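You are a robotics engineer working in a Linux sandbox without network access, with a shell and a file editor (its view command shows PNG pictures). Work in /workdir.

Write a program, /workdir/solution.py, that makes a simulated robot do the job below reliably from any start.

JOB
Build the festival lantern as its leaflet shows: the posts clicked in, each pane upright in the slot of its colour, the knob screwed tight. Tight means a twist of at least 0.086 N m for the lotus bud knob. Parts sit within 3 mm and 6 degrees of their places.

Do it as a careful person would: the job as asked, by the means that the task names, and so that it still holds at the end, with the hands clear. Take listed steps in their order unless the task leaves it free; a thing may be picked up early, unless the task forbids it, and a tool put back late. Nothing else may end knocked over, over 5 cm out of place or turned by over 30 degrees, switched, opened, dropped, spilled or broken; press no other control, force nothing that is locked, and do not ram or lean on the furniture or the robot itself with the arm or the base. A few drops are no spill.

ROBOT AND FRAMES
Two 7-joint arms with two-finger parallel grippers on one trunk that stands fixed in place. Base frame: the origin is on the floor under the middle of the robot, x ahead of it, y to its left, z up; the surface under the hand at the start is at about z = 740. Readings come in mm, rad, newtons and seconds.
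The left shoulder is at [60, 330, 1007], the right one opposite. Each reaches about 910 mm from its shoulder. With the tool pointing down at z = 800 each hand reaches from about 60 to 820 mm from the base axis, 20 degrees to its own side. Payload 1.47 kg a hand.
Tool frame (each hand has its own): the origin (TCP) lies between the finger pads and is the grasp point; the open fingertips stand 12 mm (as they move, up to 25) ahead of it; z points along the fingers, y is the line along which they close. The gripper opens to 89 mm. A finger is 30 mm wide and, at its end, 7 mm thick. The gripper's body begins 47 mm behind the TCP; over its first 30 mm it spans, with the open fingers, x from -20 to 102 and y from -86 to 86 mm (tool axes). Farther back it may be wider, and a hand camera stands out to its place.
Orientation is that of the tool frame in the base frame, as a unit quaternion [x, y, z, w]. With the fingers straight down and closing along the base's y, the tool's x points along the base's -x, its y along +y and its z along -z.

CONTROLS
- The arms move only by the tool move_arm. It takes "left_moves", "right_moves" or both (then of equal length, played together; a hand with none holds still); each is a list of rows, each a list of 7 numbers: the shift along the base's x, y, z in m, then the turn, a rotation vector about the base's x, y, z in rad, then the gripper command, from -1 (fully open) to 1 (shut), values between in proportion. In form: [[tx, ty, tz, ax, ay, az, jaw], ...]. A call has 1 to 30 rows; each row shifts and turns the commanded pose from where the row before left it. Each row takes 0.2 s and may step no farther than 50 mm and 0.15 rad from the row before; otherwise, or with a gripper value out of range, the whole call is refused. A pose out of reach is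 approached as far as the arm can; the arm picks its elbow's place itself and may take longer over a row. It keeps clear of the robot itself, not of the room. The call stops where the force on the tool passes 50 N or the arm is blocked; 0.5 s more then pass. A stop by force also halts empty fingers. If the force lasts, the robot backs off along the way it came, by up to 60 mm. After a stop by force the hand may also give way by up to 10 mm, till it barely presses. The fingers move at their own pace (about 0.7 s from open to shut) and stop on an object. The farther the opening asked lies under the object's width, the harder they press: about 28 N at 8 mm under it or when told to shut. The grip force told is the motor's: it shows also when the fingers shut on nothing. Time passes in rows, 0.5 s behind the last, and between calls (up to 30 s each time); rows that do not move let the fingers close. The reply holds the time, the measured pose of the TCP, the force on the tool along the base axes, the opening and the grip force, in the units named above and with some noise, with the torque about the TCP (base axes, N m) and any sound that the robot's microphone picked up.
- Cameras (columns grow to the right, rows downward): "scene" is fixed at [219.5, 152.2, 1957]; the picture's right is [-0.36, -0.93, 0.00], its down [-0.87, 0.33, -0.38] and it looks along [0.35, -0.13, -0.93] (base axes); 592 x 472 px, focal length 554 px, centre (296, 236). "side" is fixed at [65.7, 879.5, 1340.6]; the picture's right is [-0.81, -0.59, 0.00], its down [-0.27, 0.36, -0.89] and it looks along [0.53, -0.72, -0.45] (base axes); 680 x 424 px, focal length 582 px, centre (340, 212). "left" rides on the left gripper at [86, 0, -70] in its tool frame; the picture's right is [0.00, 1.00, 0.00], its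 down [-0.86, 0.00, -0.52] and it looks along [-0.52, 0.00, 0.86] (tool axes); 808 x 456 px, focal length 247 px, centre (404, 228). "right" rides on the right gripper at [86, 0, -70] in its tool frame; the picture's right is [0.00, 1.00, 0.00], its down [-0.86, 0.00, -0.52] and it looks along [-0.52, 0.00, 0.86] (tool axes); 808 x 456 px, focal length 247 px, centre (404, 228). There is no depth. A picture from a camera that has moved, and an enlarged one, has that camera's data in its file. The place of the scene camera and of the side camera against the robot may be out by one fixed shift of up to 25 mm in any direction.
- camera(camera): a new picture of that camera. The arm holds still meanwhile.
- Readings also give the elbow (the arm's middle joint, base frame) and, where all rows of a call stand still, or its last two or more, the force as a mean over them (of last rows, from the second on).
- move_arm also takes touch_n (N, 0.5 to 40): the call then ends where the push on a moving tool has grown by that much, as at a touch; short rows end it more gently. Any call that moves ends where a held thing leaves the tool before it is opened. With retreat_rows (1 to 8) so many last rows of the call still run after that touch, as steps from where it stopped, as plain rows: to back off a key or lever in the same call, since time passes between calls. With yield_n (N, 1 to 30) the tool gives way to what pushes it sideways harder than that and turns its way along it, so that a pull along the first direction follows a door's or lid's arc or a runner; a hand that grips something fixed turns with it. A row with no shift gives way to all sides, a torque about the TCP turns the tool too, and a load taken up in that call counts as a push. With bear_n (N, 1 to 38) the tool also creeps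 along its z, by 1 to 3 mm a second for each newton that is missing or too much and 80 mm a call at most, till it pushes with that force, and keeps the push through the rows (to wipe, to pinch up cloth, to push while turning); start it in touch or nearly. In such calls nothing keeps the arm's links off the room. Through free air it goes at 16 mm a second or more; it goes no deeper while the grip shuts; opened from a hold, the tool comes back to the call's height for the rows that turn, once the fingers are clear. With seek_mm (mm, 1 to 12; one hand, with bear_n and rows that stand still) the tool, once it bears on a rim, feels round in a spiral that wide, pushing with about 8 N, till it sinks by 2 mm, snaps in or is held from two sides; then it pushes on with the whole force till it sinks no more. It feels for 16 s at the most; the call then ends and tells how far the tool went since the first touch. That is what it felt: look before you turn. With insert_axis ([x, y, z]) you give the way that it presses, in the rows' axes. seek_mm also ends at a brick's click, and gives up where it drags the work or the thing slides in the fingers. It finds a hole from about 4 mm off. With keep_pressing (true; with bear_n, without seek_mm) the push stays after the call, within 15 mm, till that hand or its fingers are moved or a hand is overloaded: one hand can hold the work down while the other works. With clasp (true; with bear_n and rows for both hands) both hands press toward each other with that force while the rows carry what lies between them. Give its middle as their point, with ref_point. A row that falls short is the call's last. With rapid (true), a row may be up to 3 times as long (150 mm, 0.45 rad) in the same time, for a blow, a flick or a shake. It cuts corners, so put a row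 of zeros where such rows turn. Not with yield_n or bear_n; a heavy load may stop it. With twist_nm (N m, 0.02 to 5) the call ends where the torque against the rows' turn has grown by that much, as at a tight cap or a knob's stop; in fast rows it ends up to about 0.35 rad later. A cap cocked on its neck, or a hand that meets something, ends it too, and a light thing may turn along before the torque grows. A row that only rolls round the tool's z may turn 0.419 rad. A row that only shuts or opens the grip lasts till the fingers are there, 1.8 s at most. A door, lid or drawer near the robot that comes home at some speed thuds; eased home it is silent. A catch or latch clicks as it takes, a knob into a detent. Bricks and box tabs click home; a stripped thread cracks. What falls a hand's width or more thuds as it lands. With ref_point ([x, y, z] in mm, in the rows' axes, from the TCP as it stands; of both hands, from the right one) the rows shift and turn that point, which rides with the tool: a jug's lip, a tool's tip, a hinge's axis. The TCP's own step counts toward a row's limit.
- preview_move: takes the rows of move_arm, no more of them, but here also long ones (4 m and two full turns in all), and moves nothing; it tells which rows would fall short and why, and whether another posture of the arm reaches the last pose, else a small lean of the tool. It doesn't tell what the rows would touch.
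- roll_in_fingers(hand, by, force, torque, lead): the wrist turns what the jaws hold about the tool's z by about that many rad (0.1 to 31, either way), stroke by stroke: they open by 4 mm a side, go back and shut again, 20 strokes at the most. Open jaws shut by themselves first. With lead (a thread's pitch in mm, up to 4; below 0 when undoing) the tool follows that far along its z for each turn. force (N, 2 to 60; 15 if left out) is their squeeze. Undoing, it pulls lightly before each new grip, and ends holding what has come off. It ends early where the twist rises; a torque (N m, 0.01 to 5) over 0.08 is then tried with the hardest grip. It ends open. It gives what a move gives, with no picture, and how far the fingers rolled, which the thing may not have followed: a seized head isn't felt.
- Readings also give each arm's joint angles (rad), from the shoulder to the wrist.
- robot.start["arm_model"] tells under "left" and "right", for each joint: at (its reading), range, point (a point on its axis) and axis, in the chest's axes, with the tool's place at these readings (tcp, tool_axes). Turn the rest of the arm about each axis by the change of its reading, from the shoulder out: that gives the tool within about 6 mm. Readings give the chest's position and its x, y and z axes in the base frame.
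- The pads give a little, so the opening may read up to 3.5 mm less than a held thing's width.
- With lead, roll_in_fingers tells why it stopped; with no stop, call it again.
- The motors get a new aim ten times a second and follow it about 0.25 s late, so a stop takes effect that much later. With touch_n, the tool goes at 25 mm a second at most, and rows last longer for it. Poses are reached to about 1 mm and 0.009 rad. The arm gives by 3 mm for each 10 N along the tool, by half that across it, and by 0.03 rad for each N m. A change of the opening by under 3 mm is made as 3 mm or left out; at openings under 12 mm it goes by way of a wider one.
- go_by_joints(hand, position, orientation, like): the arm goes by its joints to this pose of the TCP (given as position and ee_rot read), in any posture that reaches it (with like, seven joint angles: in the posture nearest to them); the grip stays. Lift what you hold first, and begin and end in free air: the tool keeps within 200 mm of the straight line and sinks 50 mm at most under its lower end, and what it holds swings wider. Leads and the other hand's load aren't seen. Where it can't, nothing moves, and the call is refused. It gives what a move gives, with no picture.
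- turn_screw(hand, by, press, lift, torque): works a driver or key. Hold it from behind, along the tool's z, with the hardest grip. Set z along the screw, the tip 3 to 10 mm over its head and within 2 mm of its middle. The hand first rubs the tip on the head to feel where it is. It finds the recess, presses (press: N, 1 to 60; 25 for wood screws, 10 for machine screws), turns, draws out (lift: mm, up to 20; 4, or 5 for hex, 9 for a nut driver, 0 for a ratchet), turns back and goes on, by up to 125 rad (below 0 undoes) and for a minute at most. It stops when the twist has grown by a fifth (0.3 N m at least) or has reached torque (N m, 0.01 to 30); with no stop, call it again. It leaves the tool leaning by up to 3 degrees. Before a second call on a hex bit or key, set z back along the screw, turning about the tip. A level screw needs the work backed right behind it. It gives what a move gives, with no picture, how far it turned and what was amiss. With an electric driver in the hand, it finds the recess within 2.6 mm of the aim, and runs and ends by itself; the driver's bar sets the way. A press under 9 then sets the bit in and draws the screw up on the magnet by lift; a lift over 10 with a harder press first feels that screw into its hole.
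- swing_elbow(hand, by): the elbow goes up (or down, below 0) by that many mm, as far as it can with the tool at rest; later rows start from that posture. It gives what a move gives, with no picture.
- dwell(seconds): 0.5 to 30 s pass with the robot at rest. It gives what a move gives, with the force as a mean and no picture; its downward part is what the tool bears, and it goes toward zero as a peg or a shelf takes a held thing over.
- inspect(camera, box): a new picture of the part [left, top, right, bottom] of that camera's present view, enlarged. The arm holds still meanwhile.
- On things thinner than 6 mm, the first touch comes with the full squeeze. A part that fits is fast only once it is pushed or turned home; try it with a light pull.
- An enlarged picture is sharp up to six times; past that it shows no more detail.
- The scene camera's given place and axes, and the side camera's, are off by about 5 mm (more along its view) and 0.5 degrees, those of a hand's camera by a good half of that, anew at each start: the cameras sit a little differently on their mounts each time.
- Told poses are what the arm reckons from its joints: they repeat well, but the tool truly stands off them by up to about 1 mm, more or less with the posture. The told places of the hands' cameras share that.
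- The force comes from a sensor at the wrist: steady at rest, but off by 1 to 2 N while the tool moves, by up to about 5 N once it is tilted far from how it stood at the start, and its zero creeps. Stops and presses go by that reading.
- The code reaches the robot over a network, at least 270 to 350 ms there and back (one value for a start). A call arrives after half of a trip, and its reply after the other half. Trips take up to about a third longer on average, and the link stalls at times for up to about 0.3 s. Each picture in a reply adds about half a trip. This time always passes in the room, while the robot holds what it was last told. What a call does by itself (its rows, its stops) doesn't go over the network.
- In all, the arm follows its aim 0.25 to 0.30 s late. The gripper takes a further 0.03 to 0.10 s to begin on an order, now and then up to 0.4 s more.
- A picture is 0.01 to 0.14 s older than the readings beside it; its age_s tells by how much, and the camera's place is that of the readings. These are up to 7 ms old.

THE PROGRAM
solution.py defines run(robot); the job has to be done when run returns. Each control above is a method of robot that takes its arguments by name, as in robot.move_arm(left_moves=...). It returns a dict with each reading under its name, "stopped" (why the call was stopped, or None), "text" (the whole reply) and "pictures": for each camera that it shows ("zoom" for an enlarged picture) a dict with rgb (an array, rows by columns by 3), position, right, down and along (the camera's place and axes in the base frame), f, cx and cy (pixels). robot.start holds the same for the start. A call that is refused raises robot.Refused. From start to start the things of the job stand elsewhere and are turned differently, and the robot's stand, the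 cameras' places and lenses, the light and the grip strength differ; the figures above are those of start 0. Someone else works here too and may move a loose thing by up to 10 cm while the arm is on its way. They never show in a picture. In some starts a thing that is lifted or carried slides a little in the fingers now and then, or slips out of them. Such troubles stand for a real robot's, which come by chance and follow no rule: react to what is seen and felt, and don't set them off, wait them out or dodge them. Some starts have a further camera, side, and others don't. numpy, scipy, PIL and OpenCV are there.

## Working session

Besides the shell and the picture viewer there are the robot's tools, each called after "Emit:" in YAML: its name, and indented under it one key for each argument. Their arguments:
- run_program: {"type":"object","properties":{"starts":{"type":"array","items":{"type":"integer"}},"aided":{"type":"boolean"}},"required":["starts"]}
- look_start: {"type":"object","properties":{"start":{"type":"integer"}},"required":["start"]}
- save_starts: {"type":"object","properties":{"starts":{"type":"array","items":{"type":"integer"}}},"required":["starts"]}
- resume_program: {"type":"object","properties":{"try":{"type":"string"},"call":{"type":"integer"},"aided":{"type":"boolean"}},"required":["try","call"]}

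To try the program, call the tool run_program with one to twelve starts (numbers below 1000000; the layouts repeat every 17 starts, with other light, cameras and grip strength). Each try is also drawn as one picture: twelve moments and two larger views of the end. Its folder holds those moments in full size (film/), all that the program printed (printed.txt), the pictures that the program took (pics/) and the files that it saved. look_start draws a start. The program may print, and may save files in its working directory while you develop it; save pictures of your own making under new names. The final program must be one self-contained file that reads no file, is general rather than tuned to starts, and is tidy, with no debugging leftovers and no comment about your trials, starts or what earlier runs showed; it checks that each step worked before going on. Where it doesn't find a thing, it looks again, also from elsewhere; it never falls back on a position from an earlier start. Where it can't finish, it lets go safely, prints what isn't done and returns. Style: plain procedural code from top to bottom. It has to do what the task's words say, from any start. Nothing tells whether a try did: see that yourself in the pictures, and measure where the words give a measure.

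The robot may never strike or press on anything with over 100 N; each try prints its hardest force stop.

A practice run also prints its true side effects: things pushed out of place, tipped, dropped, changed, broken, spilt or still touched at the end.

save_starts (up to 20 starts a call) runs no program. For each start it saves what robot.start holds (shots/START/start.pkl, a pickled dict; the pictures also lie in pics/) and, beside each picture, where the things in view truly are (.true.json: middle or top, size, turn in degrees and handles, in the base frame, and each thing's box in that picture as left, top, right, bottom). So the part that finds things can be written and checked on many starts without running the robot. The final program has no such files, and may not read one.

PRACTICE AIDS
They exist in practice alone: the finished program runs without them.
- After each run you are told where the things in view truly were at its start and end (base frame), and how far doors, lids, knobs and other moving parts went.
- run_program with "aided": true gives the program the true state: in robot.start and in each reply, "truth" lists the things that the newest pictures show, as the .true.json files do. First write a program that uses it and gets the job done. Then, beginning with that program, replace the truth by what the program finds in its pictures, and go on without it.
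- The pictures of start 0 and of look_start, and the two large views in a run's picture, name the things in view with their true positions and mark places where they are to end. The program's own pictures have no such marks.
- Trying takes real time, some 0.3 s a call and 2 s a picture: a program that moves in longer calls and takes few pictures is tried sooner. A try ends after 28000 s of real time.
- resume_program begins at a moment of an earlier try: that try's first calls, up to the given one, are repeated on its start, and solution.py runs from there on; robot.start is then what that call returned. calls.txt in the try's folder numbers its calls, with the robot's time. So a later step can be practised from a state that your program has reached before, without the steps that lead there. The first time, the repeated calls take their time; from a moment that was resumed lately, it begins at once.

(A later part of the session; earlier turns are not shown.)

View /workdir/v/a.png

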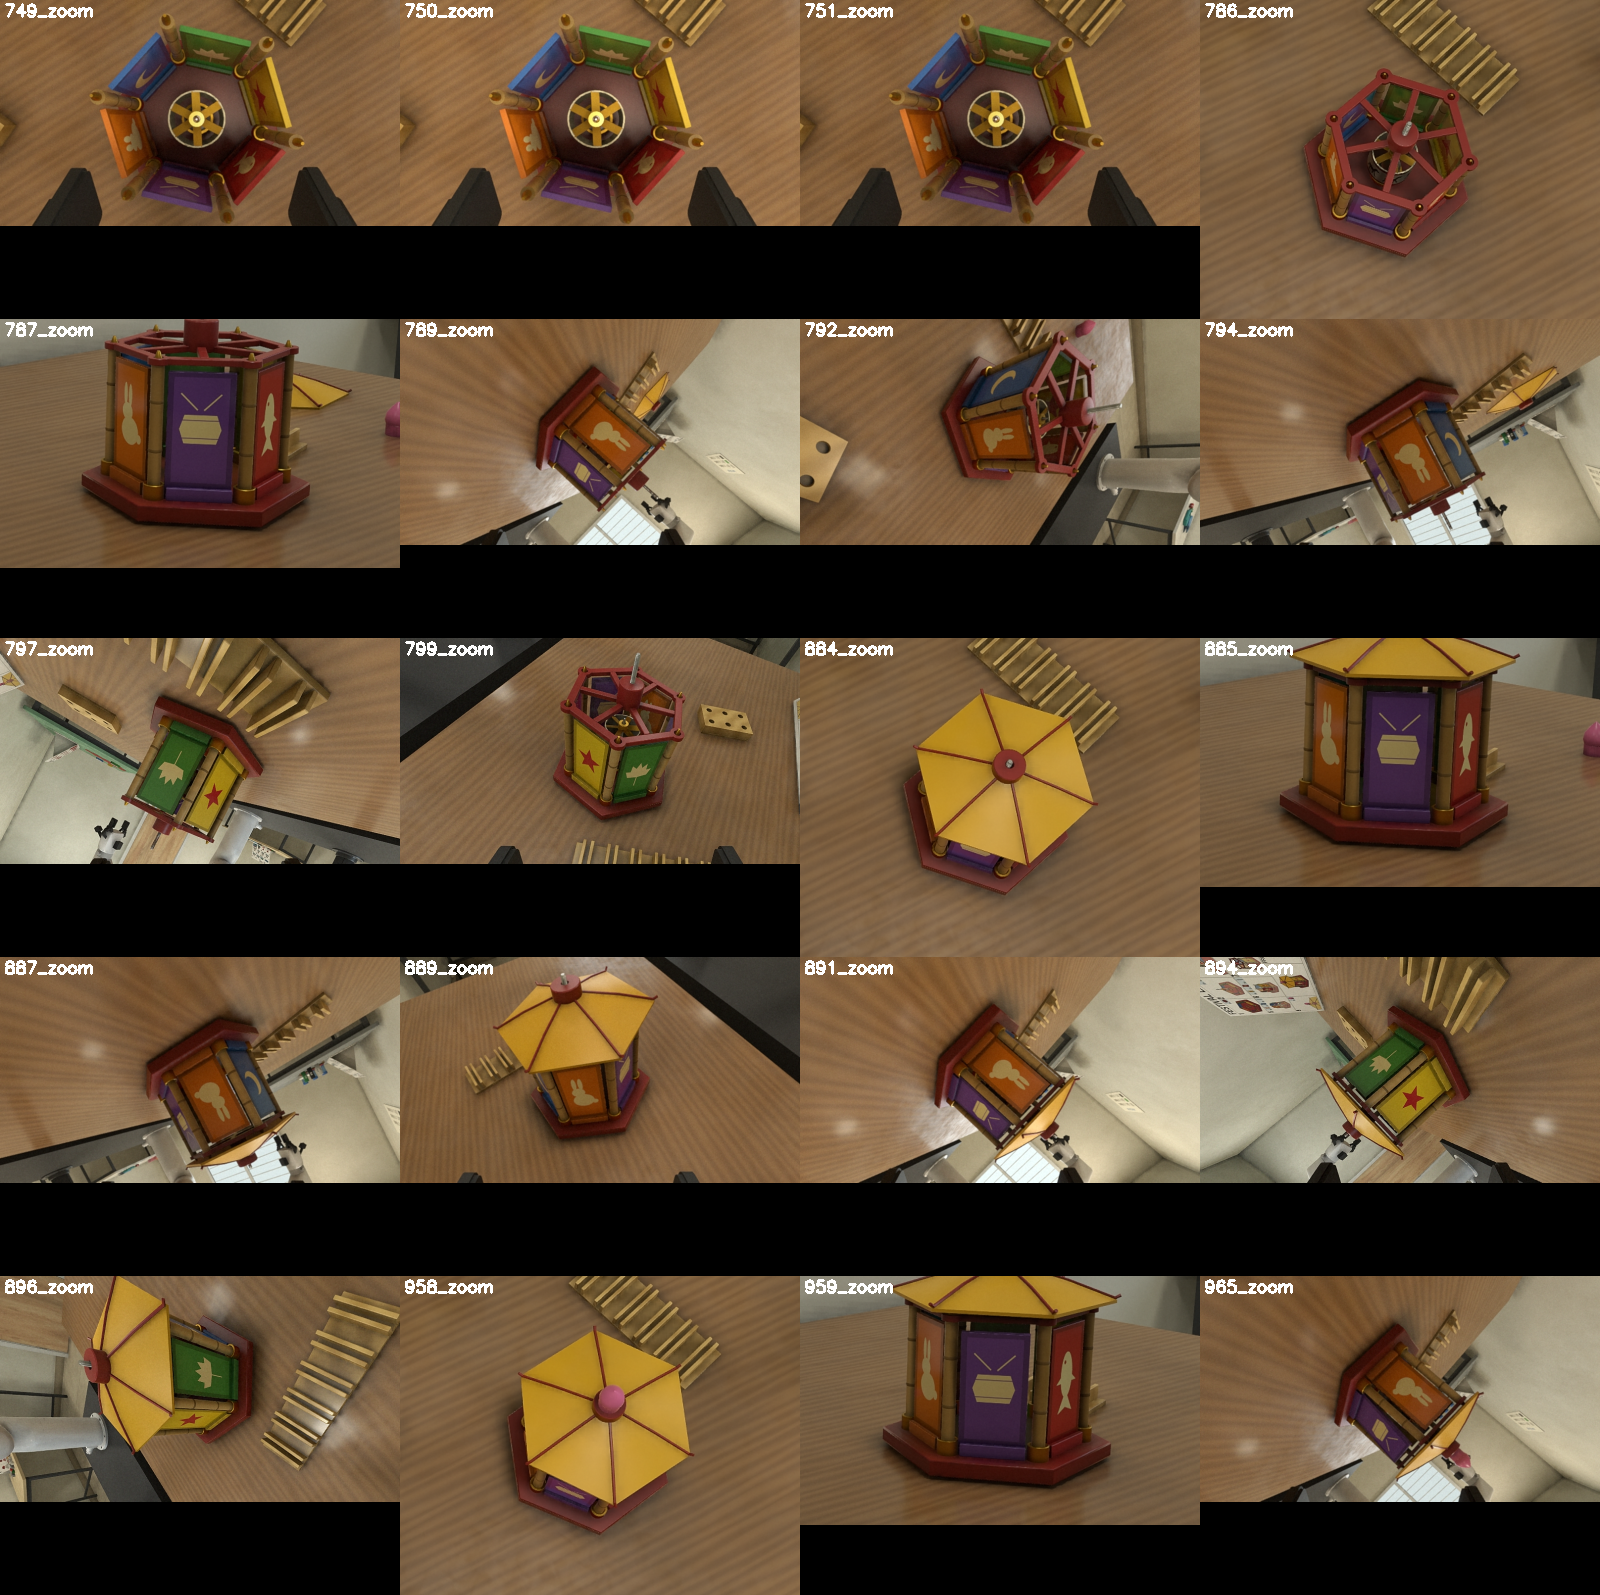

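```bash
cd /workdir && cat src/60_move.py; sed -n '531,560p' src/80_handle.py
```

```text
# ---------------------------------------------------------------- moving

def is_gripped(hand, grip):
    """Whether the fingers press on something about as wide as the grip has it."""
    off = STATE[hand + "_width"] - grip["width"]
    return (STATE[hand + "_grasp_force"] > 3 and STATE[hand + "_width"] > 1
            and -1 - grip["slack"] < off < grip["slack"])


def still_holds(hand, grip):
    """Whether something still keeps the fingers from the opening asked."""
    return STATE["opening"][hand] + 1.2 < STATE[hand + "_width"] < grip["width"] + grip["slack"]


def note(reply):
    """Takes in a reply's readings; what a hand holds goes along with it, unless it slipped out."""
    STATE.update({key: value for key, value in reply.items() if key != "pictures"})
    for hand in HANDS:
        for thing in riders(hand):
            set_pose(thing, compose(tool_pose(hand), thing["in hand"]))
            if not still_holds(hand, thing["grip"]):
                thing.update(host=None, lost=True)


def force_on(hand):
    return vec(*STATE[hand + "_contact_force"])


def fell_short():
    return "out of reach" in STATE["text"]


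def play(hand, poses, **options):
    """Leads the hand's aim through the poses, a row for each. False if it did not get through."""
    jaw = float(np.clip(1 - 2 * STATE["opening"][hand] / OPEN, -1, 1))
    for first in range(0, len(poses), 30):
        rows = []
        for position, axes in poses[first:first + 30]:
            aim = STATE["aim"][hand]
            rows.append([*((position - aim[0]) / 1000).tolist(),
                         *turn_of(axes @ aim[1].T).round(6).tolist(), jaw])
            STATE["aim"][hand] = position, axes
        try:
            note(STATE["robot"].move_arm(**{hand + "_moves": rows}, **options))
        except STATE["robot"].Refused:
            STATE["stopped"] = "refused"
        if STATE["stopped"] or fell_short():
            STATE["aim"][hand] = tool_pose(hand)
            return False
    return True


def stand_still(hand, rows=1, **options):
    return play(hand, [STATE["aim"][hand]] * rows, **options)


def set_opening(hand, width):
    STATE["opening"][hand] = width
    stand_still(hand)


def straight(start, end, step=40.0):
    """Poses along the straight way between two poses that are turned much alike."""
    rotation = turn_of(end[1] @ start[1].T)
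    count = int(max(norm(end[0] - start[0]) / step, norm(rotation) / 0.12)) + 1
    return [(start[0] + t * (end[0] - start[0]), turn(t * rotation) @ start[1])
            for t in np.arange(1, count + 1) / count]


def swept(hand, start, end, step):
    """Poses between any two. The hand goes round the shoulder, and the tool's lean and roll
    change apart, so that neither shoulder nor wrist flips."""
    ends = []
    for pose in (start, end):
        bearing, lean, roll = split_axes(hand, pose)
        ends.append(np.r_[(pose[0] - shoulder(hand)) @ spin(bearing), bearing, lean, roll])
    change = ends[1] - ends[0]
    length = norm(change[:3]) + abs(change[3]) * max(norm(end[:2]) for end in ends)
    angle = abs(change[3] + change[7]) + norm(change[4:7]) * (1 + 0.5 * abs(change[3]))
    count = int(max(length, 330 * angle, 165 * abs(change[7])) / step) + 1
    return [(shoulder(hand) + spin(p[3]) @ p[:3], spin(p[3]) @ turn(p[4:7]) @ tool_axes(p[7]))
            for p in ends[0] + np.outer(np.arange(1, count + 1) / count, change)]


def go(hand, goal, **options):
    """A short straight move, steered by where the hand really is."""
    now, aim = tool_pose(hand), STATE["aim"][hand]
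    end = aim[0] + goal[0] - now[0], goal[1] @ now[1].T @ aim[1]
    return play(hand, straight(aim, end), **options)


def off_goal(hand, goal):
    """How far the hand is from a pose, with its turn taken at an arm of 100 mm."""
    now = tool_pose(hand)
    return max(norm(now[0] - goal[0]), 100 * norm(turn_of(now[1] @ goal[1].T)))


def eased(hand, goal):
    """A goal drawn a little toward the hand: the joints stick, so full corrections overshoot."""
    error = goal[0] - tool_pose(hand)[0]
    return shifted(goal, -np.clip(0.6 * error, -0.35, 0.35))


def go_exactly(hand, goal, within=0.8, **options):
    for _ in range(3):
        if off_goal(hand, goal) > within and not go(hand, eased(hand, goal), **options):
            return False
    return off_goal(hand, goal) < 3


def clearances(hand, tree, poses, width, load):
    """The room round hand, arm and load at each pose; far below zero where one is out of reach."""
    joints, strain = postures(hand, poses)
    if strain.max() > max(1.03, postures(hand, [tool_pose(hand)])[1][0] + 0.03):
        return np.full(len(poses), -99.0)
    gaps = arm_gaps(tree, hand, joints)
    for k, pose in enumerate(poses):
        gaps[k] = min(gaps[k], hand_gap(tree, pose, width), *table_gaps(pose, width))
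        if len(load):
            points = carry(pose, load)
            gaps[k] = min(gaps[k], load_gap(tree, points), points[:, 2].min() - TABLE)
    return gaps


def raised(hand, pose, height, by_leaning):
    """The pose lifted to a height and, to stay in reach there, drawn in or leant outward."""
    pose = shifted(pose, max(height - pose[0][2], 0) * UP)
    outward = spin(split_axes(hand, pose)[0]) @ vec(1, 0, 0)
    options = [(pose[0], turn(0.08 * k * np.cross(outward, UP)) @ pose[1]) if by_leaning
               else shifted(pose, -15 * k * outward) for k in range(12)]
    return options[np.argmin(np.maximum(postures(hand, options)[1], 0.85))]


def detours(hand, start, goal):
    """Lists of poses to pass on the way: none, ever higher ones, then ones behind or beside."""
    yield []
    for height, by_leaning in itertools.product(range(860, 1200, 45), (False, True)):
        if height > min(start[0][2], goal[0][2]) + 15:
            yield [raised(hand, pose, height, by_leaning) for pose in (start, goal)]
    for back, aside, pose in itertools.product((60, 0, 120), (200, 0), (goal, start)):
        stops = [backed(pose, back), shifted(backed(pose, back), vec(0, SIDE[hand] * aside, 0))]
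        yield stops[::-1] if pose is goal else stops


def plan_route(hand, goal):
    """The poses to pass on a clear way to the goal, the lowest such way; None without one."""
    start, best = tool_pose(hand), (0.0, None)
    held = [member for thing in riders(hand) for member in family(thing)]
    load = carry(invert(start), skin_of(held))
    load, tree = load[thinned(len(load), 500)], obstacles(hand, held)
    width = STATE[hand + "_width"] if held else STATE["opening"][hand]
    at_ends = [max(clearances(hand, tree, [pose], width, load)[0], 1) for pose in (start, goal)]
    for stops in detours(hand, start, goal):
        stops = [start, *stops, goal]
        poses = [pose for a, b in zip(stops, stops[1:]) for pose in swept(hand, a, b, 14)]
        positions = np.array([pose[0] for pose in poses])
        wanted = np.min([0.75 * gap + 0.12 * norm(positions - end[0])
                         for gap, end in zip(at_ends, (start, goal))], axis=0).clip(max=22)
        share = (clearances(hand, tree, poses, width, load) / wanted).min()
        if share >= 1:
            return stops[1:]
        best = max(best, (share, stops[1:]), key=lambda pair: pair[0])
    return best[1] if best[0] > 0.4 else None


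def follow_route(hand, goal):
    """Takes the hand to a pose by a clear way. False if it did not get there."""
    stops = plan_route(hand, goal)
    if stops is None:
        return False
    poses = []
    for start, end in zip([STATE["aim"][hand]] + stops, stops):
        poses += swept(hand, start, end, 40) + [end]
    if not play(hand, poses):
        return False
    if off_goal(hand, goal) > 4:
        STATE["aim"][hand] = tool_pose(hand)
    return go_exactly(hand, goal, 1.5)


def parking_pose(hand):
    return vec(420, SIDE[hand] * 700, 1040), tool_axes(SIDE[hand] * 0.8)


def drift(hand):
    """How far each joint is from the elbow-up posture that the plans count on."""
    return np.abs(postures(hand, [tool_pose(hand)])[0][0] - STATE[hand + "_joint angles"])


def is_wound_up(hand):
    """Whether shoulder or wrist have turned over, or the wrist is so straight that it may."""
    off = drift(hand)
    return off[0] > 0.9 or off[4] > 1.2 or STATE[hand + "_joint angles"][5] < 0.3


def unwind(hand):
    """Takes an arm that is stuck, by its joints, to an easy posture high over where it is."""
    outward = (tool_pose(hand)[0] - shoulder(hand)) * (1, 1, 0)
    spot = shoulder(hand) + unit(outward) * np.clip(norm(outward), 400, 520)
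    return go_by_joints(hand, (vec(*spot[:2], 1060), tool_axes(heading(outward))))


def park(hand):
    """Takes the hand out of the way of the other and of the cameras, and unwinds its arm."""
    goal = parking_pose(hand)
    if off_goal(hand, goal) > 10 and not follow_route(hand, goal):
        if STATE["stopped"]:
            return False
        stuck = fell_short() or postures(hand, [tool_pose(hand)])[1][0] > 1
        if stuck and norm(tool_pose(hand)[0] - goal[0]) >= 200 and unwind(hand):
            follow_route(hand, goal)
    if norm(tool_pose(hand)[0] - goal[0]) < 200 and (drift(hand).max() > 0.4
                                                     or off_goal(hand, goal) > 10):
        go_by_joints(hand, goal)
    return off_goal(hand, goal) < 10


def travel(hand, goal):
    """Takes the hand to a pose, by way of its parking place where the arm must be unwound."""
    if not riders(hand) and norm(goal[0] - tool_pose(hand)[0]) > 100 and is_wound_up(hand):
        park(hand)
    if follow_route(hand, goal):
        return True
    return (not STATE["stopped"] and is_wound_up(hand) and park(hand)
            and follow_route(hand, goal))


def go_by_joints(hand, goal):
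    """Brings the arm to a pose in free air, in the elbow-up posture."""
    like = postures(hand, [goal])[0][0]
    try:
        note(STATE["robot"].go_by_joints(
            hand=hand, position=goal[0].tolist(), like=like.tolist(),
            orientation=Rotation.from_matrix(goal[1]).as_quat().tolist()))
    except STATE["robot"].Refused:
        return False
    STATE["aim"][hand] = tool_pose(hand)
    return off_goal(hand, goal) < 10


def take_stock(robot):
    """Sets up the state from the robot's start."""
    STATE.clear()
    THINGS.clear()
    draw_shapes()
    note(robot.start)
    read_arm_model(robot.start)
    STATE.update({"robot": robot, "gains": {}, "opening": dict.fromkeys(HANDS, OPEN),
                  "aim": {hand: tool_pose(hand) for hand in HANDS},
                  "mounts": dict.fromkeys(robot.start["pictures"], ORIGIN)})
    STATE["first views"] = {camera: make_view(camera, picture)
                            for camera, picture in robot.start["pictures"].items()}


    thing["failures"].append((hop[0], hop[1]["cost"]))
    return None


def release(thing, station, hand):
    """Lets go of a thing at its station and checks with both cameras that it sits right."""
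    thing.update(host=station["host"], station=station, lost=False)
    if thing["kind"] == "pane" and station["host"] == "base":
        stand_free(thing, hand)
    let_go(hand, max(thing["grip"]["opening"], STATE["opening"][hand]))
    if station["host"] is None:
        set_pose(thing, at_rest(thing, thing["pose"]))
        return look_at(thing, hand) and is_upright(thing["pose"]) == is_upright(station["seat"])
    return check_seat(thing, station) and sits_at(thing, station)


def straighten(pane):
    """Takes a pane that leans against a rail of its slot and sets it upright."""
    hand = take_hold(pane, pane["station"])
    if hand:
        foot, axes = pane["pose"]
        go_exactly(hand, pivoted(tool_pose(hand), align(axes[:, 2], UP), foot), touch_n=8)
        release(pane, pane["station"], hand)
```

```bash
cd /workdir && ls runs | tail -50 | tr '\n' ' '; echo; ls runs/036*/ | head -40 | tr '\n' ' '; echo; grep -n "roll\|unscrew\|turn_knob" runs/036*/log.txt | cut -c1-420 | head -30; cat dev/x_cover.py; cat dev/log.py
```

```text
030_start2 030_start4 030_start7 030_start9 031_start1 031_start10 031_start11 031_start13 031_start14 031_start3 031_start5 031_start8 032_start3 033_start3 034_start1 035_start3 036_start3 037_start43 037_start44 037_start45 037_start46 037_start47 037_start48 037_start49 037_start50 037_start51 037_start52 037_start53 037_start54 038_start51 038_start55 038_start56 038_start57 038_start58 038_start59 038_start60 038_start61 038_start62 039_start63 039_start64 039_start65 039_start66 039_start67 039_start68 039_start69 039_start70 039_start71 039_start72 039_start73 039_start74 
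calls.txt ck1110.bin ck1145.bin ck1215.bin ck1324.bin ck1456.bin ck1494.bin ck1515.bin ck1548.bin ck1566.bin ck1617.bin f0005.jpg f0006.jpg f0007.jpg f0008.jpg f0009.jpg f0010.jpg f0011.jpg f0012.jpg f0013.jpg f0014.jpg f0015.jpg f0018.jpg f0019.jpg f0020.jpg f0021.jpg f0022.jpg f0023.jpg f0024.jpg f0025.jpg f0026.jpg f0027.jpg f0028.jpg f0029.jpg f0030.jpg f0031.jpg f0032.jpg f0033.jpg f0034.jpg f0035.jpg 
158:  #1173 t2539 roll_in_fingers r0 {'by': 0.8, 'force': 15, 'torque': 0.13, 'lead': 1.0} [486.3 -46.5 970.3] F [ 1.8  0.3 -0.9] T [-10 270 -10] w 38.5 0.1  fingers rolled: 0.803 | strokes: 1
173:  #1178 t2608 roll_in_fingers r0 {'by': 20, 'force': 15, 'torque': 0.13, 'lead': 1.0} [485.6 -45.7 969.2] F [ 1.9  0.3 -0.7] T [  0 280   0] w 38.5 0.1  fingers rolled: 17.628 | strokes: 7
188:  #1183 t2673 roll_in_fingers r0 {'by': 20, 'force': 15, 'torque': 0.13, 'lead': 1.0} [487.1 -47.5 965.5] F [ 1.8  0.6 -0.9] T [-60 270 -10] w 38.5 0.1  fingers rolled: 15.708 | strokes: 6
246:  #1201 t2709 roll_in_fingers r0 {'by': 0.8, 'force': 15, 'torque': 0.13, 'lead': 1.0} [487.3 -47.6 964.6] F [ 1.9  0.4 -1.2] T [-30 300 -10] w 38.7 0.0  fingers rolled: 0.803 | strokes: 1
263:  #1208 t2741 roll_in_fingers r0 {'by': 20, 'force': 15, 'torque': 0.13, 'lead': 1.0} [486.7 -46.8 962.4] F [ 2.   0.8 -0.9] T [-90 300   0] w 39.2 0.2 the twist at the wrist rose to the torque asked for fingers rolled: 2.793 | strokes: 4 | stopped: the twist at the wrist rose to the torque asked for
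378: > unscrew knob @roof
379:  #1240 t2897 roll_in_fingers l0 {'by': -20, 'force': 15, 'torque': 1, 'lead': -1.0} [487.7 -47.1 969.6] F [-0.3  2.1 -1.1] T [-340  -30   30] w 39.2 0.0  fingers rolled: -15.184 | strokes: 6
396:  #1247 t2980 roll_in_fingers l0 {'by': -20, 'force': 15, 'torque': 1, 'lead': -1.0} [486.8 -45.4 967.3] F [-0.3  1.9 -1.3] T [-320  -30   20] w 38.5 0.1  fingers rolled: -15.708 | strokes: 6
411:  #1252 t3030 roll_in_fingers l0 {'by': -20, 'force': 15, 'torque': 1, 'lead': -1.0} [486.3 -46.2 974. ] F [-0.2  2.2 -1.5] T [-370  -20   10] w 25.5 27.5 it has come off its thread and is still held fingers rolled: -9.599 | strokes: 4 | stopped: it has come off its thread and is still held
413: < unscrew True 
1329:  #1595 t3730 roll_in_fingers l0 {'by': 0.8, 'force': 15, 'torque': 0.13, 'lead': 1.0} [485.5 -47.3 971.1] F [-0.4  1.9 -0.6] T [-310  -60   10] w 38.5 0.0  fingers rolled: 0.803 | strokes: 1
1344:  #1600 t3797 roll_in_fingers l0 {'by': 20, 'force': 15, 'torque': 0.13, 'lead': 1.0} [485.  -47.6 968.1] F [-0.2  1.2 -0.8] T [-210  -30   10] w 38.5 0.1  fingers rolled: 18.151 | strokes: 7
1359:  #1605 t3862 roll_in_fingers l0 {'by': 20, 'force': 15, 'torque': 0.13, 'lead': 1.0} [485.  -46.7 964.4] F [ 0.   1.4 -0.6] T [-250    0   10] w 38.5 0.0  fingers rolled: 15.708 | strokes: 6
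1374:  #1610 t3892 roll_in_fingers l0 {'by': 20, 'force': 15, 'torque': 0.13, 'lead': 1.0} [484.6 -47.5 965.1] F [-0.1  1.8 -0.8] T [-300  -10   10] w 38.5 0.1 the twist at the wrist rose to the torque asked for fingers rolled: 2.286 | strokes: 3 | stopped: the twist at the wrist rose to the torque asked for

_first = {'spu': True, 'frame': True, 'roof': True, 'open': True, 'n': 2}
_spu = set_panes_upright
def set_panes_upright(slots):
    return _first.pop('spu', False) or _spu(slots)
_ol = open_lantern
def open_lantern():
    return _first.pop('open', False) or _ol()
_br = bring
def bring(thing, goals, *a):
    if thing['name'] == 'frame' and _first.pop('frame', False):
        thing['station'] = goals[0]; return True
    return _br(thing, goals, *a)
_ps2 = panes_stand
def panes_stand():
    _first['n'] -= 1
    return _first['n'] >= 0 or _ps2()
def _build():
    _L['brings'] = _L['skip']
    return close_lantern({p['colour']: p['station'] for p in of_kind('pane')})


# ======== dev tail: logging, overlays, checkpoints
import pickle, zlib, base64, time as _time, traceback, os
np.set_printoptions(suppress=True, precision=1, linewidth=200)
_L = {'f': None, 'd': 0, 'n': 0, 'pic': 0, 'truth': {}, 'brings': 0, 'skip': 0}
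CHECKPOINT = globals().get('CHECKPOINT')
def log(*a):
    _L['f'].write(' ' * _L['d'] + ' '.join(str(x) for x in a) + '\n'); _L['f'].flush()
def _nm(x):
    if isinstance(x, dict):
        if 'name' in x: return x['name']
        if 'camera' in x: return 'view:' + x['camera']
        if 'tilt' in x: return f"grip{x['tilt']}/{x['width']}"
        if 'host' in x: return f"@{x['host']}"
        return '{}'
    if isinstance(x, tuple) and len(x) == 2 and isinstance(x[1], np.ndarray) and x[1].shape == (3, 3): return str(x[0])
    if isinstance(x, (list, tuple)): return '[' + ' '.join(_nm(y) for y in x[:6]) + ']'
    if isinstance(x, float): return f'{x:.2f}'
    if callable(x): return x.__name__
    return str(x)[:40]
class Logged:
    def __init__(s, r): s.r = r; s.start = r.start; s.Refused = r.Refused
    def __getattr__(s, name):
        def call(**k):
            try: rep = getattr(s.r, name)(**k)
            except s.r.Refused as e:
                log('REFUSED', name, e); raise
            _L['n'] += 1
            for t in rep.get('truth') or []: _L['truth'][t['name'] + (str(np.round(np.array(t['centre'][:2]) / 25)) if 'post' in t['name'] else '')] = t
            if name in ('camera', 'inspect'):
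                STATE['truth'] = rep.get('truth'); return rep
            h = k.get('hand') or ('left' if 'left_moves' in k else 'right')
            opt = {a: b for a, b in k.items() if not a.endswith('_moves') and a not in ('hand', 'like', 'position', 'orientation')}
            extra = [l for l in rep['text'].split('\n') if not l.startswith(('left_', 'right_', 'time', 'chest', 'truth', 'left joints', 'right joints'))]
            log(f"#{_L['n']} t{rep['time']:.0f} {name if name != 'move_arm' else ''} {h[0]}{len(k.get(h + '_moves', []))}", opt or '', np.array(rep[h + '_position']), 'F', np.array(rep[h + '_contact_force']), 'T', (np.array(rep[h + '_torque']) * 1000).round().astype(int), 'w', rep[h + '_width'], rep[h + '_grasp_force'], rep['stopped'] or '', ' | '.join(extra)[:700])
            return rep
        return call
def _trace(name):
    f = globals()[name]
    def g(*a, **k):
        log('>', name, *[_nm(x) for x in a]); _L['d'] += 1; t0 = _time.process_time()
        try: r = f(*a, **k)
        finally: _L['d'] -= 1
        dt = _time.process_time() - t0
        log('<', name, _nm(r), f'({dt:.0f}s)' if dt > 2 else ''); return r
    g.__name__ = name; globals()[name] = g
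def _overlay(view, things):
    if not things: return np.zeros((9, 9, 3), np.uint8)
    im = np.clip(view['rgb'][:, :, ::-1], 0, 255).astype(np.uint8).copy()
    P, n = edges_in_sight(view, things, 500)
    for q in project(view, P): cv2.circle(im, tuple((q * 8).round().astype(int).tolist()), 6, (255, 255, 0), -1, cv2.LINE_AA, 3)
    return im
def _pose(t):
    p, a = t['pose']; return f"{t['name']} {p} yaw {heading(a[:, 0]) / DEG:.1f} z {a[:2, 2] / DEG}"
_fit = fit
_photo = photo
def photo(*a):
    v = _photo(*a)
    if v: v['call'] = _L['n']
    return v
def _snap(views, extra):
    st = {k: v for k, v in STATE.items() if k not in ('robot', 'first views', 'truth')}
    th = {n: {k: v for k, v in t.items() if k != 'shape'} for n, t in THINGS.items()}
    vs = [{k: x for k, x in v.items() if k not in ('rgb', 'maps')} for v in views]
    with open('snaps.bin', 'ab') as f: pickle.dump((_L['pic'] + 1, zlib.compress(pickle.dumps((st, th, vs, extra)))), f)
def fit(views, free, *a, **k):
    if _L.get('mute'): return _fit(views, free, *a, **k)
    _snap(views, ([(t['name'], p, w) for t, p, w in free], a))
    before = [t['pose'] for t, _, _ in free]; r = _fit(views, free, *a, **k); ids = []
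    for v in views:
        _L['pic'] += 1; ids.append(_L['pic'])
        if v['camera'] in HANDS or _L.get('all'):
            im = _overlay(v, [m for t, _, _ in free for m in family(t)]); cv2.putText(im, f"{_L['pic']} {v['camera']} #{_L['n']}", (5, 20), 0, .7, (0, 255, 255), 2)
            cv2.imwrite(f"f{_L['pic']:04d}.jpg", im, [1, 88])
    for (t, _, _), b in list(zip(free, before))[:2]:
        e = evidence([t], views)
        log('fit', ids, views[0]['camera'], _pose(t), 'moved', t['pose'][0] - b[0], f'{norm(turn_of(t["pose"][1] @ b[1].T)) / DEG:.1f}deg ev {e[0]:.2f} {e[1]:.2f} {e[2]}')
    return r
_sight = sight_base
def sight_base(c):
    _L['mute'] = 1; r = _sight(c); _L['mute'] = 0
    for v, seen, w in r: log('sight', c, _pose({'name': 'base', 'pose': compose(v['told'], seen)}))
    return r
_solve = solve_mounts
def solve_mounts(s):
    r = _solve(s); log('solved', _pose(THINGS['base']))
    for v, seen, w in s: log('  resid', v['camera'], _pose({'name': '', 'pose': compose(compose(v['told'], STATE['mounts'][v['camera']]), seen)}))
    return r
def _save(tag):
    st = {k: v for k, v in STATE.items() if k not in ('robot', 'first views', 'truth')}
    st['first views'] = {c: dict(v, rgb=np.zeros(v['rgb'].shape, np.uint8), maps={}) for c, v in STATE['first views'].items()}
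    th = {n: {k: v for k, v in t.items() if k != 'shape'} for n, t in THINGS.items()}
    open(f"ck{_L['n']}.bin", 'wb').write(zlib.compress(pickle.dumps((st, th, _L['n'], _L['brings'])), 9)); log('CHECKPOINT', _L['n'], tag)
def _step(name):
    f = globals()[name]
    def g(*a, **k):
        if _L['d']: return f(*a, **k)
        if _L['brings'] < _L['skip']:
            _L['brings'] += 1; return True
        _save(name + ' ' + ' '.join(_nm(x) for x in a[:1])); _L['brings'] += 1
        if _L['brings'] > globals().get('STOP_AFTER', 99) or a and _nm(a[0]) == globals().get('STOP_AT'): raise SystemExit
        t0 = STATE['time']; n0 = _L['n']; r = f(*a, **k)
        if not r or name != 'bring' and STATE['time'] - t0 > 260 or name == 'bring' and a[0]['kind'] != 'pane' and STATE['time'] - t0 > (290 if a[0]['kind'] == 'knob' else 130):
            print(name if name != 'bring' else '', *[_nm(x) for x in a[:1]], 'ok' if r else 'FAILED', f"#{n0}-{_L['n']} {STATE['time'] - t0:.0f}s", end='; ')
        return r
    globals()[name] = g
for _n in 'make_room unwind fetch plan_fetch draw_out pick_up stays_put shove plan_shove survey find_lost calibrate read_colours bring slide_base stand_knob plan_move plan_slide take grasp look_at find_again find travel put look_at_joint watch insert enter straighten put_back lower press screw release stand_free set_panes_upright fit_seated find_seated let_go check_seat take_hold look_over_panes find_fallen find_rolled look_round pass_over plan_passing lay_down join unscrew panes_stand open_lantern drag'.split() + globals().get('MORE', []):
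    if _n in globals(): _trace(_n)
for _n in ('survey', 'set_panes_upright', 'bring', 'slide_base', 'set_pane', 'panes_stand'): _step(_n)
_run = run; _stock = take_stock; _build = build
def build():
    try: return _build()
    except Exception: print(traceback.format_exc()[-700:]); log(traceback.format_exc()); raise
_ps = panes_stand
def panes_stand():
    r = _ps(); print('leans', [round(lean_of(p) / DEG, 1) for p in of_kind('pane')]); return r
def take_stock(robot):
    if not CHECKPOINT: return _stock(robot)
    st, th, n, b = pickle.loads(zlib.decompress(base64.b64decode(CHECKPOINT)))
    draw_shapes(); STATE.update(st); STATE['robot'] = robot; _L['n'] = n; _L['skip'] = b
    for name, t in th.items(): THINGS[name] = dict({'stations': []}, **t, shape=SHAPES[t['kind']])
    globals()['go_by_joints'] = lambda *a, _g=go_by_joints: _L['brings'] < b or _g(*a)
def run(robot):
    _L['f'] = open('log.txt', 'w'); t0 = _time.process_time()
    try: _run(Logged(robot))
    except SystemExit: pass
    except Exception: print(traceback.format_exc()[-900:]); log(traceback.format_exc())
    for t in THINGS.values(): log('END', _pose(t), t['host'], t['lost'], t['colour'])
    for c, m in STATE['mounts'].items(): log('mount', c, m[0], turn_of(m[1]) / DEG)
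    print(f"cpu {_time.process_time() - t0:.0f}s calls {_L['n']} time {STATE['time']:.0f}")
```

```bash
cd /workdir; grep -n "^def \|^    \"\"\"" src/40_vision.py src/50_find.py src/55_survey.py | sed 's/^src\///' | cut -c1-150; grep -h -o "stopped in row[^|]*" runs/0[23]*/log.txt | sed 's/[0-9.]\+/N/g' | cut -c1-120 | sort | uniq -c | sort -rn | head -12
```

```text
40_vision.py:3:def camera_pose(picture):
40_vision.py:8:def make_view(camera, picture):
40_vision.py:9:    """A picture with its camera's data, colour-balanced on the table's wood."""
40_vision.py:23:def robot_in_view(camera):
40_vision.py:24:    """The grippers as boxes and the arms as balls, for telling what they hide from a camera."""
40_vision.py:38:def eye_of(view):
40_vision.py:42:def project(view, points):
40_vision.py:47:def pixel_size(view, points):
40_vision.py:51:def sample(image, pixels):
40_vision.py:52:    """The image's values at any array of pixels; zero outside it."""
40_vision.py:59:def photo(camera, points=None):
40_vision.py:60:    """A new view; with points, enlarged to the part that holds them. None if they are not in it."""
40_vision.py:75:def lens_of(camera):
40_vision.py:76:    """A camera's first view, moved to where the camera and the arms are now."""
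40_vision.py:83:def lens_at(view, tool):
40_vision.py:84:    """A hand's view as it would be with the tool at another pose."""
40_vision.py:90:def room_round(things, margin):
40_vision.py:91:    """Points that enclose the things with a margin."""
40_vision.py:98:def behind(solids, pose, points, eye):
40_vision.py:99:    """Which points are hidden from the eye by convex solids that stand at the pose."""
40_vision.py:109:def passes_balls(balls, points, eye):
40_vision.py:110:    """For each ball (middle, radius) and each point: whether the line of sight meets the ball."""
40_vision.py:118:def in_picture(view, points):
40_vision.py:124:def in_sight(view, points, things):
40_vision.py:125:    """Which points lie in the picture and are hidden neither by the things nor by the robot."""
40_vision.py:139:def with_others(view, things):
40_vision.py:140:    """The things and all else that may hide them."""
40_vision.py:144:def outline(thing, eye):
40_vision.py:145:    """Points with directions on the thing's edges and, as the eye sees them, its round sides."""
40_vision.py:160:def edges_in_sight(view, things, most):
40_vision.py:161:    """Edge points that the view shows, with the normals of the planes through them and the eye."""
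40_vision.py:172:def dots_in_sight(view, things, most):
40_vision.py:173:    """Points of the things' skins that the view shows, with their colours' numbers."""
40_vision.py:190:def across_edges(view, normals):
40_vision.py:191:    """The direction in the picture across each edge."""
40_vision.py:197:def chroma(rgb):
40_vision.py:202:def colour_distance(tints, name):
40_vision.py:210:def likeness(tints, name):
40_vision.py:211:    """From 0 to 1, how much these tints are of this colour rather than of the table's."""
40_vision.py:219:def shrunk(image, factor):
40_vision.py:224:def shrink_for(view, point, step):
40_vision.py:225:    """By what factor a view is shrunk so that a pixel at the point is about a step wide."""
40_vision.py:229:def scaled_map(view, name, shrink):
40_vision.py:230:    """A colour's likeness, or the edges' doubled directions, in the view shrunk by a factor."""
40_vision.py:245:def sample_map(view, name, shrink, pixels):
40_vision.py:249:def edge_offsets(view, points, normals, reach):
40_vision.py:250:    """How far, in mm across each edge, the picture shows it from its place; and if it does."""
40_vision.py:273:def evidence(things, views):
40_vision.py:274:    """The shares of the things' edges and colours that the views bear out; the edges' count."""
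40_vision.py:291:def pivot_of(thing):
40_vision.py:292:    """What a thing turns about: the finger pads, its foot in a holder, or else its middle."""
40_vision.py:298:def surround(view, things, margin):
40_vision.py:299:    """Points that the view shows just outside the things' outline."""
40_vision.py:310:def sweep(thing, view, shifts, turns, step, most_dots, most_edges=0):
40_vision.py:311:    """Scores the thing at each shift and each turn about its pivot."""
40_vision.py:334:def search(thing, views, reach, swing):
40_vision.py:335:    """Moves a thing to its best place within the reach and swing, and gives the score.
40_vision.py:357:def freedom(shifts, turns, axes=LEVEL):
40_vision.py:358:    """How far something may be off: mm along and degrees about these axes, as a weight matrix."""
40_vision.py:365:def fit(views, free, reaches=(2.5, 1.5, 1.0, 0.7, 0.7)):
40_vision.py:366:    """Fits things to the edges in the views by robust least squares.
40_vision.py:410:def resting(thing, reach=6.0):
40_vision.py:411:    """A thing that is free only to shift and turn on what it stands on, as fit takes it."""
50_find.py:3:def lying(height, tilt):
50_find.py:4:    """A pose on the table with z nearly along x."""
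50_find.py:8:def resting_poses(kind):
50_find.py:9:    """The ways in which a thing may rest on the table."""
50_find.py:17:def place_middle(thing, pose, spot):
50_find.py:18:    """Puts the thing at the pose, shifted till its middle is over the spot."""
50_find.py:23:def at_rest(thing, pose):
50_find.py:24:    """The nearest pose to this one in which the thing rests on the table."""
50_find.py:36:def is_askew(thing):
50_find.py:37:    """Whether a loose thing leans or lies on something, and so is not at rest on the table."""
50_find.py:43:def unexplained(view, things):
50_find.py:44:    """The view with the arms, the known things and all beyond the table painted over as wood."""
50_find.py:60:def candidates(thing, view, pose, near, reach):
50_find.py:61:    """Poses like this one, within reach of a spot, at which the view has the thing's colours."""
50_find.py:87:def borne_out(things, views):
50_find.py:92:def merit_of(thing, views):
50_find.py:93:    """How well the views agree with a thing as it is posed, for choosing between poses."""
50_find.py:99:def settle_on(thing, view, poses, reach, swing):
50_find.py:100:    """Fits a resting thing from each of these poses, the likeliest first. Keeps the best fit if
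50_find.py:118:def settle_anyhow(thing, view):
50_find.py:119:    """Fits a thing that is about where it is posed, but may stand or lie in any way."""
50_find.py:135:def likely_rests(thing, view, near, reach):
50_find.py:136:    """The three likeliest poses at rest on the table within reach of a spot, as (score, pose)."""
50_find.py:149:def find(thing, view, near=ORIGIN[0], reach=2000.0):
50_find.py:150:    """Looks for a thing on all the table that the view shows, then closely at likely spots."""
50_find.py:161:def sort_colours(patches, views):
50_find.py:162:    """Gives each patch of points one of the panes' six colours."""
55_survey.py:10:def fixed_cameras():
55_survey.py:14:def loose_things():
55_survey.py:18:def list_things():
55_survey.py:27:def lookouts():
55_survey.py:28:    """Views to search in, one after the other: the fixed cameras, then the hands from above."""
55_survey.py:42:def find_lost(things):
55_survey.py:43:    """Searches for those of the things that are lost, from one place after another."""
55_survey.py:55:def fit_seated(thing, station, views):
55_survey.py:56:    """Fits a thing that should be at a station, and what carries it. False if it is not there.
55_survey.py:76:def level_out(thing):
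55_survey.py:77:    """Sets a thing and its riders to the heights at which they must rest, if they are near them.
55_survey.py:87:def share_in_sight(view, things):
55_survey.py:88:    """How much of what the view could show of the things is not hidden by anything else."""
55_survey.py:94:def refresh(reach=5.0, least=5.0):
55_survey.py:95:    """Checks in the scene camera that the loose things in sight still are where they were."""
55_survey.py:109:def sight_base(camera):
55_survey.py:110:    """The base's pose as a camera shows it, free in every way, with the weights of that pose."""
55_survey.py:130:def solve_mounts(sightings):
55_survey.py:131:    """Sets how each camera really sits, so that all sightings agree on one base on the table."""
55_survey.py:161:def calibrate():
55_survey.py:162:    """Looks at the base with every camera, the hands' from several sides, to learn their mounts."""
55_survey.py:178:def read_colours():
55_survey.py:179:    """Tells the panes' colours, and the colours of the base's slots."""
55_survey.py:197:def in_holder(thing):
55_survey.py:198:    """A part that stands in a hole or slot with some play, as fit takes it."""
55_survey.py:205:def find_lean(thing, views):
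55_survey.py:206:    """Leans a pane in its slot, or a post in its hole, as the views show it best."""
55_survey.py:221:def mean_leans(panes, take_views):
55_survey.py:222:    """Leans the panes as three looks show them on average, for a free pane may be rocking."""
55_survey.py:237:def look_over_panes():
55_survey.py:238:    """Measures from right above the open lantern how its panes lean. False if it can't."""
55_survey.py:250:def lean_of(thing):
55_survey.py:254:def survey():
55_survey.py:255:    """Finds everything and learns how the cameras sit."""
    805 stopped in row N (right hand): the force on the tool changed by as much as was asked; the commanded pose now lies on the
    680 stopped in row N (left hand): the force on the tool changed by as much as was asked; the commanded pose now lies on the 
      7 stopped in row N (right hand): the held thing left the tool; the commanded pose is now the measured one heard: thud 
      7 stopped in row N (right hand): the held thing left the tool; the commanded pose is now the measured one
      6 stopped in row N (right hand): the held thing left the tool; the commanded pose is now the measured one stopped in row N
      6 stopped in row N (right hand): the force on the tool passed its limit at N N (the readings are from after the stop); the
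      6 stopped in row N (left hand): the force on the tool passed its limit at N N (the readings are from after the stop); the 
      6 stopped in row N (left hand): the arm was blocked (hand on something outside); the commanded pose is now the measured on
      4 stopped in row N (left hand): the held thing left the tool; the commanded pose is now the measured one stopped in row N 
      3 stopped in row N (left hand): the held thing left the tool; the commanded pose is now the measured one heard: thud 
      3 stopped in row N (left hand): the held thing left the tool; the commanded pose is now the measured one
```

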